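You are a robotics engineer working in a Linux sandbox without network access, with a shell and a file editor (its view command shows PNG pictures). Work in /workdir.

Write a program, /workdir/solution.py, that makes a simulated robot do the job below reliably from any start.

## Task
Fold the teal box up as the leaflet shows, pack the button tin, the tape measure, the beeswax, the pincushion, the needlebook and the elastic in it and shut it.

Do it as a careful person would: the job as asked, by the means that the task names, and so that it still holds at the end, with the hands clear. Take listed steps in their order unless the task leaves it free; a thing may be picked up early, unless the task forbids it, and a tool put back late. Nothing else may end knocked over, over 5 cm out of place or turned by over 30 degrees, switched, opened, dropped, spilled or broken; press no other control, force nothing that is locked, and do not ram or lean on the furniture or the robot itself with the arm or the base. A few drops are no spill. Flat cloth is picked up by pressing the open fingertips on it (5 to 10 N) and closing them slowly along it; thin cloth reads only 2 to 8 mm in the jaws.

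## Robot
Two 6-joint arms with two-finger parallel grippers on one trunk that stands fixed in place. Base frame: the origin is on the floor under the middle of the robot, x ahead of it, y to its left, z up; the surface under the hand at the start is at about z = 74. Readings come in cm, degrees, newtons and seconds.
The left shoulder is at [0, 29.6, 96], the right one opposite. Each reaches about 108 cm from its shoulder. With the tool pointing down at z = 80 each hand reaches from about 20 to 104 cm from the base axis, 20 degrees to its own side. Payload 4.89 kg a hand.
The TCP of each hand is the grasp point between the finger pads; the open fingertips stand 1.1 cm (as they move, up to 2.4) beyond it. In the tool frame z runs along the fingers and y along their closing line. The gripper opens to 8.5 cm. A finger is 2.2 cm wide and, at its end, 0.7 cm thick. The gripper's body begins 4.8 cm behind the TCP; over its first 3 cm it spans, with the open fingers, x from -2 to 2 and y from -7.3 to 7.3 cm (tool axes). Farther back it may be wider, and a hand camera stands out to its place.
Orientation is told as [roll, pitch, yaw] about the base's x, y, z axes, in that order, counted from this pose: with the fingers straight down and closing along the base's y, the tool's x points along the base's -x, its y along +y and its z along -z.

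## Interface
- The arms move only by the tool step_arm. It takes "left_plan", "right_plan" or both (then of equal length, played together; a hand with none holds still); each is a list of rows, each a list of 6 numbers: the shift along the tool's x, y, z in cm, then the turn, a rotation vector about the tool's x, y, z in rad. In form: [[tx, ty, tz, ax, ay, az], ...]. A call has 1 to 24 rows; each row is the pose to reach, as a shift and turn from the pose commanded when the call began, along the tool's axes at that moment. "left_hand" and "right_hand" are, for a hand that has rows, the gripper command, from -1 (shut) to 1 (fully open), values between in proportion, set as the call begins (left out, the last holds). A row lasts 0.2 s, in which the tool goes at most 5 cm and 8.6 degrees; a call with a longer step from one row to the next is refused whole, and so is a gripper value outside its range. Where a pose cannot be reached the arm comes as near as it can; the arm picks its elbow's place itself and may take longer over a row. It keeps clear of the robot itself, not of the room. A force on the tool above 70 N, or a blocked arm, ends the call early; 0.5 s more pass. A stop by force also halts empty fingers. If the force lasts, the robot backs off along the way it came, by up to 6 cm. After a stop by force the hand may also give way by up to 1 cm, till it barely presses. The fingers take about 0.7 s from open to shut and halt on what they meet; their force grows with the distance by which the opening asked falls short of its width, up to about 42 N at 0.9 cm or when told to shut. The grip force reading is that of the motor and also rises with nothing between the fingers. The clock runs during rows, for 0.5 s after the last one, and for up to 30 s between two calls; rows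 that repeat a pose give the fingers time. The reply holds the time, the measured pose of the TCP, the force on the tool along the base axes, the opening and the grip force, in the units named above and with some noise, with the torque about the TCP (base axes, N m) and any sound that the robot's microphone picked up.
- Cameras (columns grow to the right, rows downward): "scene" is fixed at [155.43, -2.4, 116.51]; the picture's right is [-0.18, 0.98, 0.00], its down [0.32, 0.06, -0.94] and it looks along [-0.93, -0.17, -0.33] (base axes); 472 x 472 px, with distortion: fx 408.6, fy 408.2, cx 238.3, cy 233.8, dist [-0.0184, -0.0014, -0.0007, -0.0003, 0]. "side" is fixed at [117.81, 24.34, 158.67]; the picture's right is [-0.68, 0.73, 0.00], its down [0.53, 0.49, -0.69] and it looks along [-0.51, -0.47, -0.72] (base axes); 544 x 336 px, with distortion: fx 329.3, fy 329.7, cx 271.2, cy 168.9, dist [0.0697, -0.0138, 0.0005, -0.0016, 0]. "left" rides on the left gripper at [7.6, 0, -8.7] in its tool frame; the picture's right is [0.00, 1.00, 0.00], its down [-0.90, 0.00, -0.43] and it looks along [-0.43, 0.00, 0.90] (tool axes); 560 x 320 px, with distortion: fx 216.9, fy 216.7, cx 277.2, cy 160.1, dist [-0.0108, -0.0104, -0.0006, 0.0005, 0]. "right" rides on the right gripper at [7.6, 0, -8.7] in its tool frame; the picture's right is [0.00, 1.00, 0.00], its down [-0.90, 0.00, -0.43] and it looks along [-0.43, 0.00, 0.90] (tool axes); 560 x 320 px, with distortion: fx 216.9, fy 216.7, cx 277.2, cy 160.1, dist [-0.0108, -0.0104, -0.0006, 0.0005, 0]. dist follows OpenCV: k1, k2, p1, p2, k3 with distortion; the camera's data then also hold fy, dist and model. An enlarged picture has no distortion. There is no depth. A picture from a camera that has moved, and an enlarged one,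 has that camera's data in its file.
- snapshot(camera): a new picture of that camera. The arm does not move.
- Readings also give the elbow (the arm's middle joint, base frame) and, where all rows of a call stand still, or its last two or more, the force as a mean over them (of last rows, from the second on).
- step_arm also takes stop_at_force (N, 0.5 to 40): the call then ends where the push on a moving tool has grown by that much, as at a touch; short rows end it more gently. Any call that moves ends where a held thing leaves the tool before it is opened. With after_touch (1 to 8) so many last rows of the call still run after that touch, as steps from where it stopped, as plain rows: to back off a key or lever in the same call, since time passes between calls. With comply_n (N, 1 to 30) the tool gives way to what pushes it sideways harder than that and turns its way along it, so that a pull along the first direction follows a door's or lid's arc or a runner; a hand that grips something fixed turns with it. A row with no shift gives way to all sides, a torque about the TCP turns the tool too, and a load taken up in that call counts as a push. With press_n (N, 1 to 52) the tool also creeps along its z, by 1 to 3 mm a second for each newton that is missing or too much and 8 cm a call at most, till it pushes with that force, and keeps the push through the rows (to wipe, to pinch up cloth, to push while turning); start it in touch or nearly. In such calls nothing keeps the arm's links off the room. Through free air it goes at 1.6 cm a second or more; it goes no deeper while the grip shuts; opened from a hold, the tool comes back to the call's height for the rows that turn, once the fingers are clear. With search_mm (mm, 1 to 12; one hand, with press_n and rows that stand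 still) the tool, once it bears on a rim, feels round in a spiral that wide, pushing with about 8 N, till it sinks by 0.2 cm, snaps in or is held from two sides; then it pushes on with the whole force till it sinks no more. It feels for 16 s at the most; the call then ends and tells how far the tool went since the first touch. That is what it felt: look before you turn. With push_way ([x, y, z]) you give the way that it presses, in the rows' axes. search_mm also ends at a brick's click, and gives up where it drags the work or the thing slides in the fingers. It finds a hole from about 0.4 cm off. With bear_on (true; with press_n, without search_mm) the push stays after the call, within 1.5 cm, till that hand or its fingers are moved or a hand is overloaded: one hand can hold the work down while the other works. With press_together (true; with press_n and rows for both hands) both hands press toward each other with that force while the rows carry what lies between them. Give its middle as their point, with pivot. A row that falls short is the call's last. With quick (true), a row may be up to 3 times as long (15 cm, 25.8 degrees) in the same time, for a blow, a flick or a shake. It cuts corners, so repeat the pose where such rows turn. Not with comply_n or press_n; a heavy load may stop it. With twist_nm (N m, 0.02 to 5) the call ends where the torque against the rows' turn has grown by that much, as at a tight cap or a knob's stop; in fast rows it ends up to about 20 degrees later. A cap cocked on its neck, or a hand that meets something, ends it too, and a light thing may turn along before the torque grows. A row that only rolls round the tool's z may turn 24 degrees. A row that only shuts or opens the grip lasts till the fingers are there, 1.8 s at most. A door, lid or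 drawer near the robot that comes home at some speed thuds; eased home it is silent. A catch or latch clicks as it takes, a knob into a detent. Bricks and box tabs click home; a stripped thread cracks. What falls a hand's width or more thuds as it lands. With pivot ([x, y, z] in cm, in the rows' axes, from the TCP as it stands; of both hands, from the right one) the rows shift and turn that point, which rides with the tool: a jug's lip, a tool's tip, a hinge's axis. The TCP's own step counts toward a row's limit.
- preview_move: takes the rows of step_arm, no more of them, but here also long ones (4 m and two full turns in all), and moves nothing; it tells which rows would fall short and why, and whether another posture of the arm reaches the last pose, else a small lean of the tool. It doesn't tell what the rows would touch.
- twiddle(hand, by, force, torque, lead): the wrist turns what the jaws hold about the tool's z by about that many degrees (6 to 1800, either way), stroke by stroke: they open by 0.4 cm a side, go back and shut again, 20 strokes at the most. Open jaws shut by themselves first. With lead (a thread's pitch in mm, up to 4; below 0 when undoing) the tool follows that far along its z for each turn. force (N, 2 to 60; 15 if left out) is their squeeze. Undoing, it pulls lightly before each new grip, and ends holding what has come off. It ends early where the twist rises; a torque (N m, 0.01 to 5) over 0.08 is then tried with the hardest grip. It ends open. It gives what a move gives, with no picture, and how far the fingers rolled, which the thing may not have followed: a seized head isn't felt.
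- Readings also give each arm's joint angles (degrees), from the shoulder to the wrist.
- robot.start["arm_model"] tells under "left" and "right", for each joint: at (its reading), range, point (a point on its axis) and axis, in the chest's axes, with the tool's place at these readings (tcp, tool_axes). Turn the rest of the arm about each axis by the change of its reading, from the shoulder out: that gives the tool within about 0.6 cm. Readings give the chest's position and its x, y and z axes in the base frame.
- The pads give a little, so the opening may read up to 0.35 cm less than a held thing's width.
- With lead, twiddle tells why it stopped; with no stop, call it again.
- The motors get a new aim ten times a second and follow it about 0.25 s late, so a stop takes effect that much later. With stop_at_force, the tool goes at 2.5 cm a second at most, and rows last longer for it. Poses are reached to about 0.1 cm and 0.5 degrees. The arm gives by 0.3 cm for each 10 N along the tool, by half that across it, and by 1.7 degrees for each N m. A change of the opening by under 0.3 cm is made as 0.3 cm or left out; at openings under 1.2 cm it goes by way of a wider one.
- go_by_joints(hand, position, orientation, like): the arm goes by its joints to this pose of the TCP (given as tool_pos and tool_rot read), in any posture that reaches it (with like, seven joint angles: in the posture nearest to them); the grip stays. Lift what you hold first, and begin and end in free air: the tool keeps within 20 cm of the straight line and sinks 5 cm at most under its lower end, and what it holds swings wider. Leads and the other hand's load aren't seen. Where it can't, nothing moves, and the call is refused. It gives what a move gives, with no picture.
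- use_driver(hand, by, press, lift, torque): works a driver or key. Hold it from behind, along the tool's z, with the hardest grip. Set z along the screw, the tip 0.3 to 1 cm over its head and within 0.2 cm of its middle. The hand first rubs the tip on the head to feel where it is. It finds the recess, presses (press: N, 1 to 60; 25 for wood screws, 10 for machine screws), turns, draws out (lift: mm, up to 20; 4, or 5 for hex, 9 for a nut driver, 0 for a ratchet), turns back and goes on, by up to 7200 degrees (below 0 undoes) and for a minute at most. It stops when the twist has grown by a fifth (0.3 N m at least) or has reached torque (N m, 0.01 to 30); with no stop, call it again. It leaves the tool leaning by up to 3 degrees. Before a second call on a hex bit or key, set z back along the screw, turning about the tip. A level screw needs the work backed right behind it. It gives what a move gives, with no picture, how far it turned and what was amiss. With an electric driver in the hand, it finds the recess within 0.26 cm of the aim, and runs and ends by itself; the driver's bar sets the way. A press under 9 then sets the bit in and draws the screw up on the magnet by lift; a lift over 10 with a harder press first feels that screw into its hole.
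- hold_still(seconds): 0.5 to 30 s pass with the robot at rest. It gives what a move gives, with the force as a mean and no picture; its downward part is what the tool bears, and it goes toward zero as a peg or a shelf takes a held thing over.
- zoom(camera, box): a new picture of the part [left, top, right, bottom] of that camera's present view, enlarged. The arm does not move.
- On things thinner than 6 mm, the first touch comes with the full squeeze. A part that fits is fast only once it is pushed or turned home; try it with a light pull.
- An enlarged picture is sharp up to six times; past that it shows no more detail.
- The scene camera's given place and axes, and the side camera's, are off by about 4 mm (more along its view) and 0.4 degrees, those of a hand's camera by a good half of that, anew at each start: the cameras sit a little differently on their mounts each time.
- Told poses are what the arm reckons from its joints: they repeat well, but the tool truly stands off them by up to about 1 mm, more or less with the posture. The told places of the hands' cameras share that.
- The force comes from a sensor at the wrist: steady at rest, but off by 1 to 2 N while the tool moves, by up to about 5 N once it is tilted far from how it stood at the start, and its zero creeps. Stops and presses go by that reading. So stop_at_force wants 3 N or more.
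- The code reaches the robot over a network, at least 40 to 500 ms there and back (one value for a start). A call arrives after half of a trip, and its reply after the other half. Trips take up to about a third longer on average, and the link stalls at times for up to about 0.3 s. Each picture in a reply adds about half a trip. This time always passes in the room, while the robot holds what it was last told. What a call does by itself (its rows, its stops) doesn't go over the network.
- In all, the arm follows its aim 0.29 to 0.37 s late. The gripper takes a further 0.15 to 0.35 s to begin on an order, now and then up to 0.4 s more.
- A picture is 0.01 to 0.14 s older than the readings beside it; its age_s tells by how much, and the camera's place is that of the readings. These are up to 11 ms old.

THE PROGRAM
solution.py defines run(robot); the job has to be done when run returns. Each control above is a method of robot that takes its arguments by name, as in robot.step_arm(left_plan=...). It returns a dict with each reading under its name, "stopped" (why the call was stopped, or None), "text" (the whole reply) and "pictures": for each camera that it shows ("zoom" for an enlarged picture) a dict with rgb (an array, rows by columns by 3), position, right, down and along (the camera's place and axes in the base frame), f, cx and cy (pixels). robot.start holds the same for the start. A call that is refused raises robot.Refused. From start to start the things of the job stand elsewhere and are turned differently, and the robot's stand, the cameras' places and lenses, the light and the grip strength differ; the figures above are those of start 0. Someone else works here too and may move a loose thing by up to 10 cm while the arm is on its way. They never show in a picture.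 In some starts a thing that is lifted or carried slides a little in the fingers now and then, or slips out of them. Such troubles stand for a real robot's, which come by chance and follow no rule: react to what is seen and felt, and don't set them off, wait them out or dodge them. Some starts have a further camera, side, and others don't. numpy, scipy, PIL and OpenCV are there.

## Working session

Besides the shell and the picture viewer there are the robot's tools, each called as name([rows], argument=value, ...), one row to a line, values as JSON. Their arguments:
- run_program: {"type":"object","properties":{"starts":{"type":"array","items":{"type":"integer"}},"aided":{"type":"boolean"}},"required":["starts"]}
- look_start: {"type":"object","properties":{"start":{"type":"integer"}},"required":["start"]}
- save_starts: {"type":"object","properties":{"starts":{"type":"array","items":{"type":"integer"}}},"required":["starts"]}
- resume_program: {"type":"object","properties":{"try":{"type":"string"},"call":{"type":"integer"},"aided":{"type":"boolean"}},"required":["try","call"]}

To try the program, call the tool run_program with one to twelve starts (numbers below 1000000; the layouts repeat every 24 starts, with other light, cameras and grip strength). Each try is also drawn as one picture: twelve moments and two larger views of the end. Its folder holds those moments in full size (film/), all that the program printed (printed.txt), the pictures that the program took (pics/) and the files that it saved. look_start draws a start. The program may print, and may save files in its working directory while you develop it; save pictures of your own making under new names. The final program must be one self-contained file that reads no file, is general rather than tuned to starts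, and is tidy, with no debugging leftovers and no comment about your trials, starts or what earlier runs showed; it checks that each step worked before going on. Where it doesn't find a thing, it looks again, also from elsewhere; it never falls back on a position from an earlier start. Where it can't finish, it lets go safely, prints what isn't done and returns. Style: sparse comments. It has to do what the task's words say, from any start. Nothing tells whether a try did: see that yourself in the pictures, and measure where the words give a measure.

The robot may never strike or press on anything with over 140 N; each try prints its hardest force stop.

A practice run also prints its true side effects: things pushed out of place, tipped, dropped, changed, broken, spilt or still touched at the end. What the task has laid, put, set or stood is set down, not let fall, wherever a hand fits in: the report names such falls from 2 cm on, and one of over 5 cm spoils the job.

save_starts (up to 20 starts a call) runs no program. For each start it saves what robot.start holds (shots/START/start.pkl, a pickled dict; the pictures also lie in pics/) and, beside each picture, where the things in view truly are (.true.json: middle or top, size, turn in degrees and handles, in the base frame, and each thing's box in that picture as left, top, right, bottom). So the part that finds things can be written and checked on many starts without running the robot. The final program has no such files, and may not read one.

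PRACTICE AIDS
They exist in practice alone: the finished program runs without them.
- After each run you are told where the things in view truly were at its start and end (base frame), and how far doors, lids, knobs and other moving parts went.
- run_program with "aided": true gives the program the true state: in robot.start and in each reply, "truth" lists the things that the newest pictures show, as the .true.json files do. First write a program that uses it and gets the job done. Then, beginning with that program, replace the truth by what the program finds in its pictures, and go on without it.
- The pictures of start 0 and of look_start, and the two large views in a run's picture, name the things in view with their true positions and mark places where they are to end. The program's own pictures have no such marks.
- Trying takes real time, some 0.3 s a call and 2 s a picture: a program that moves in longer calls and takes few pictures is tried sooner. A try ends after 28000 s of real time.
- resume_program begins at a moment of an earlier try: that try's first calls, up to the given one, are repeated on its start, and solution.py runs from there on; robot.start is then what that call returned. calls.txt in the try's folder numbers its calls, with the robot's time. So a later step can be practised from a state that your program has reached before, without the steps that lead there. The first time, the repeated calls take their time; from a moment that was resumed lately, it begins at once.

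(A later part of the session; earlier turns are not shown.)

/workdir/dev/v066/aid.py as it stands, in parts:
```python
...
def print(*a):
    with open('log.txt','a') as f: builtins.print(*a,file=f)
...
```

View /tmp/pin2480.png

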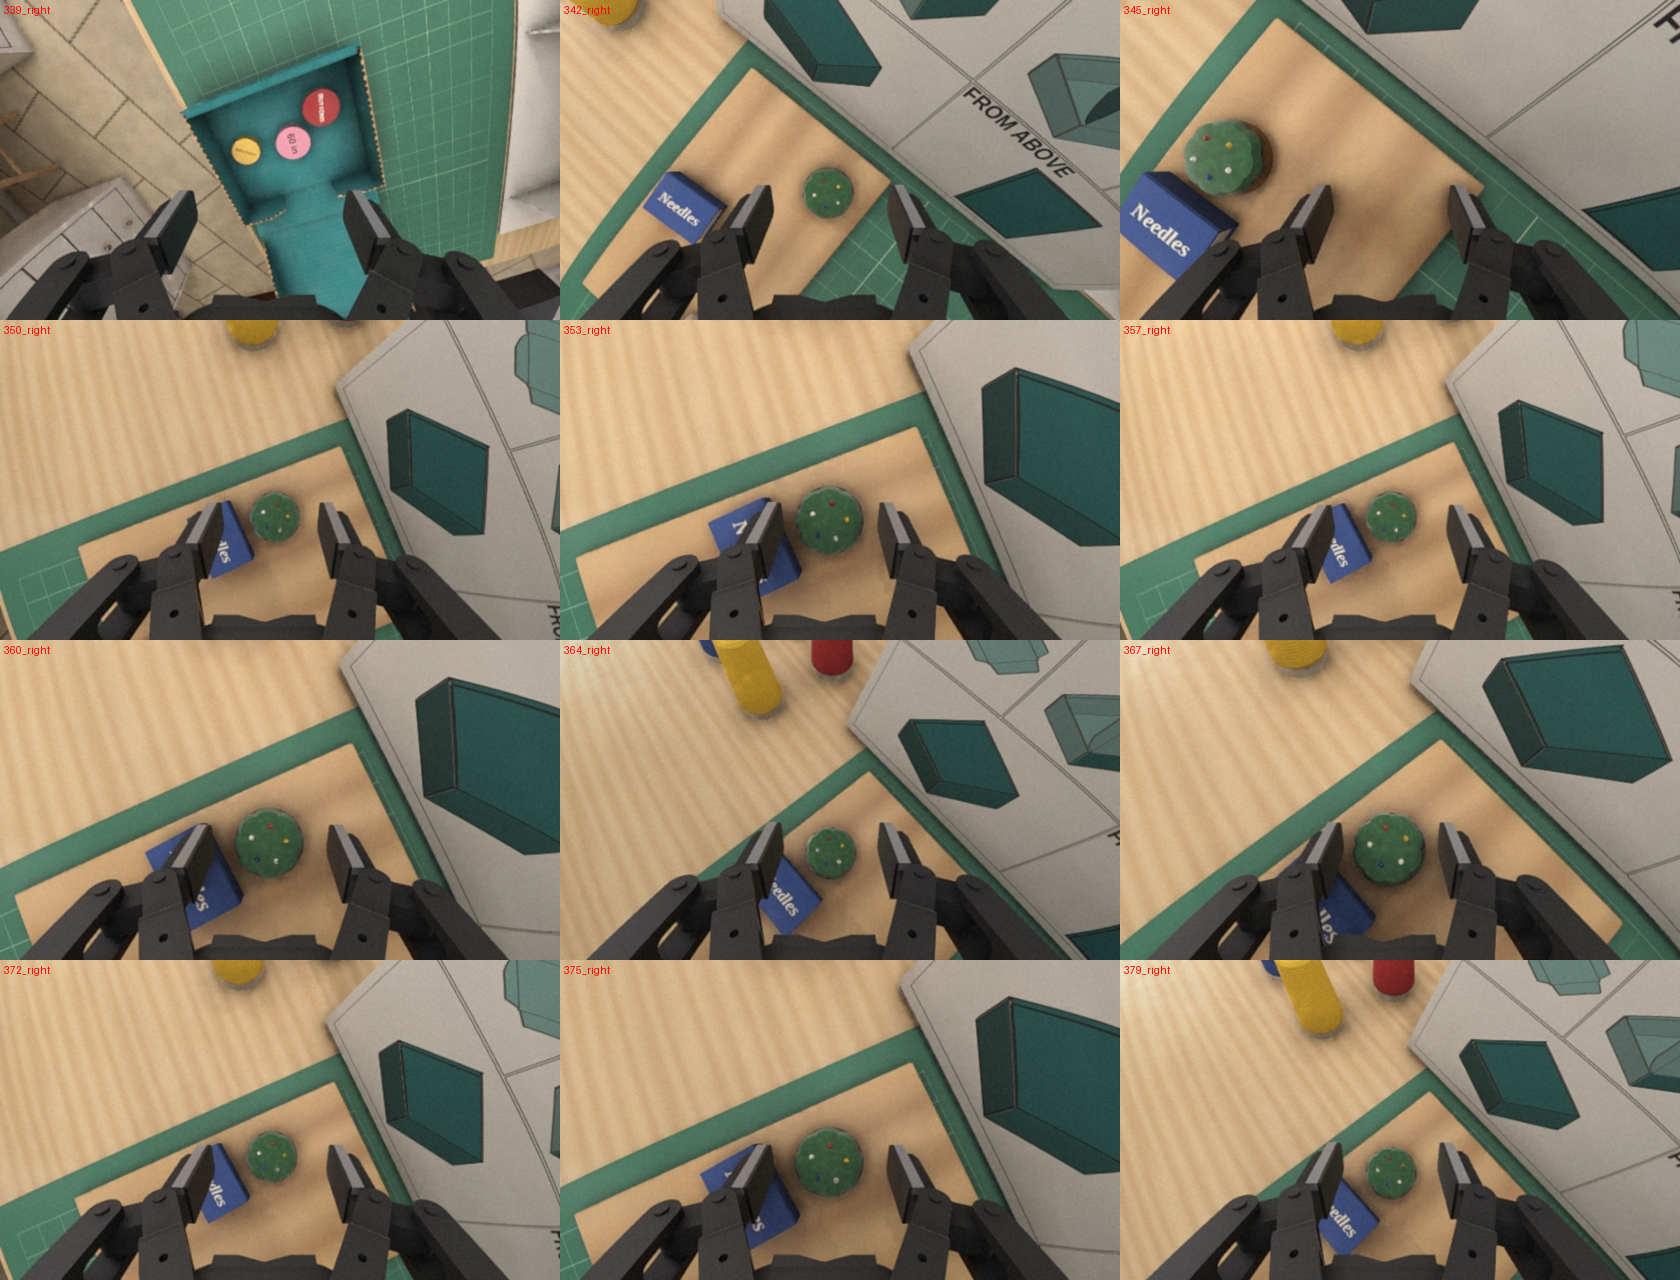

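View /tmp/ends071.png

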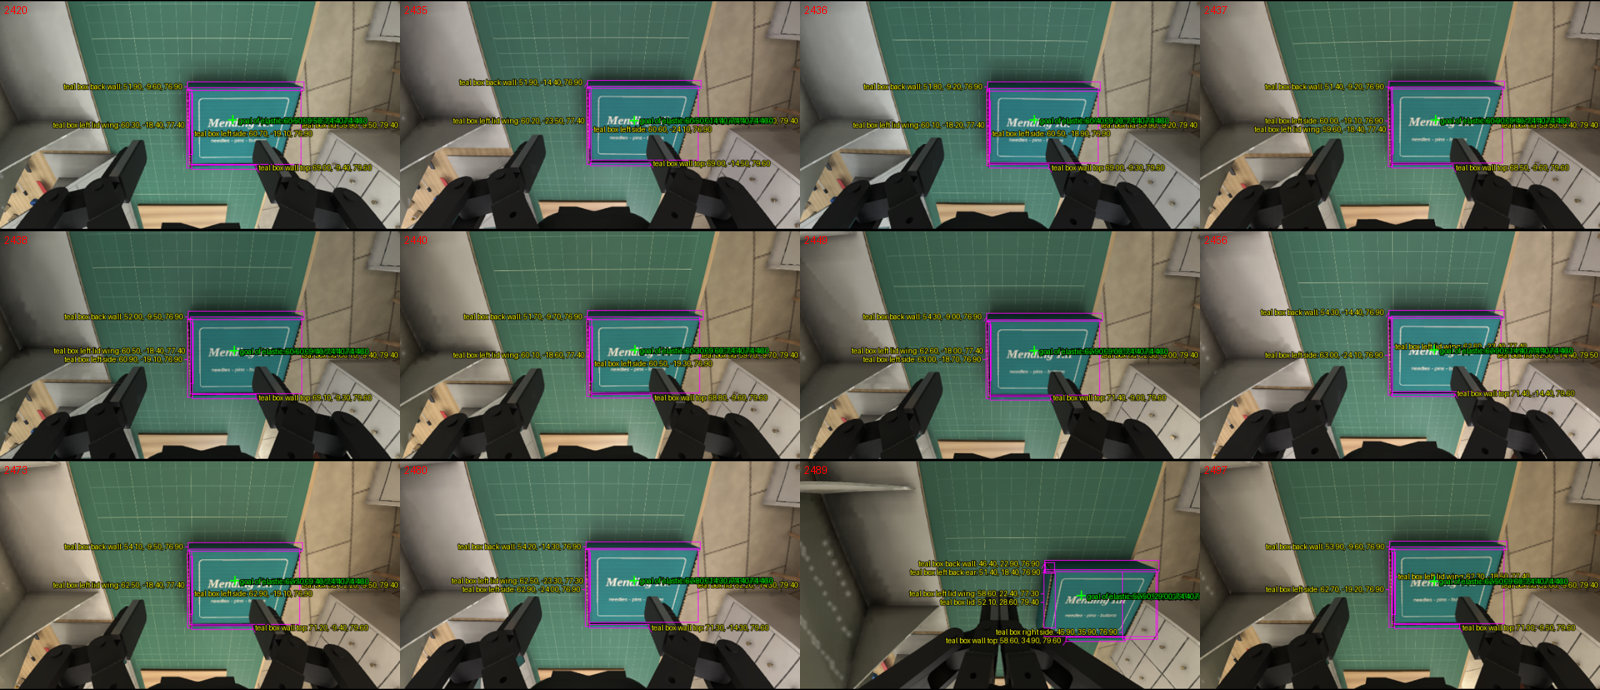

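```bash
cd /workdir && cmp solution.py dev/solution_071.py && echo same && python3 -c "import ast;ast.parse(open('solution.py').read());print('parses')" && wc -l solution.py && grep -nE "open\(|truth|pickle|imwrite|\.save\(|np\.load" solution.py | head
```

```text
same
parses
1590 solution.py
```

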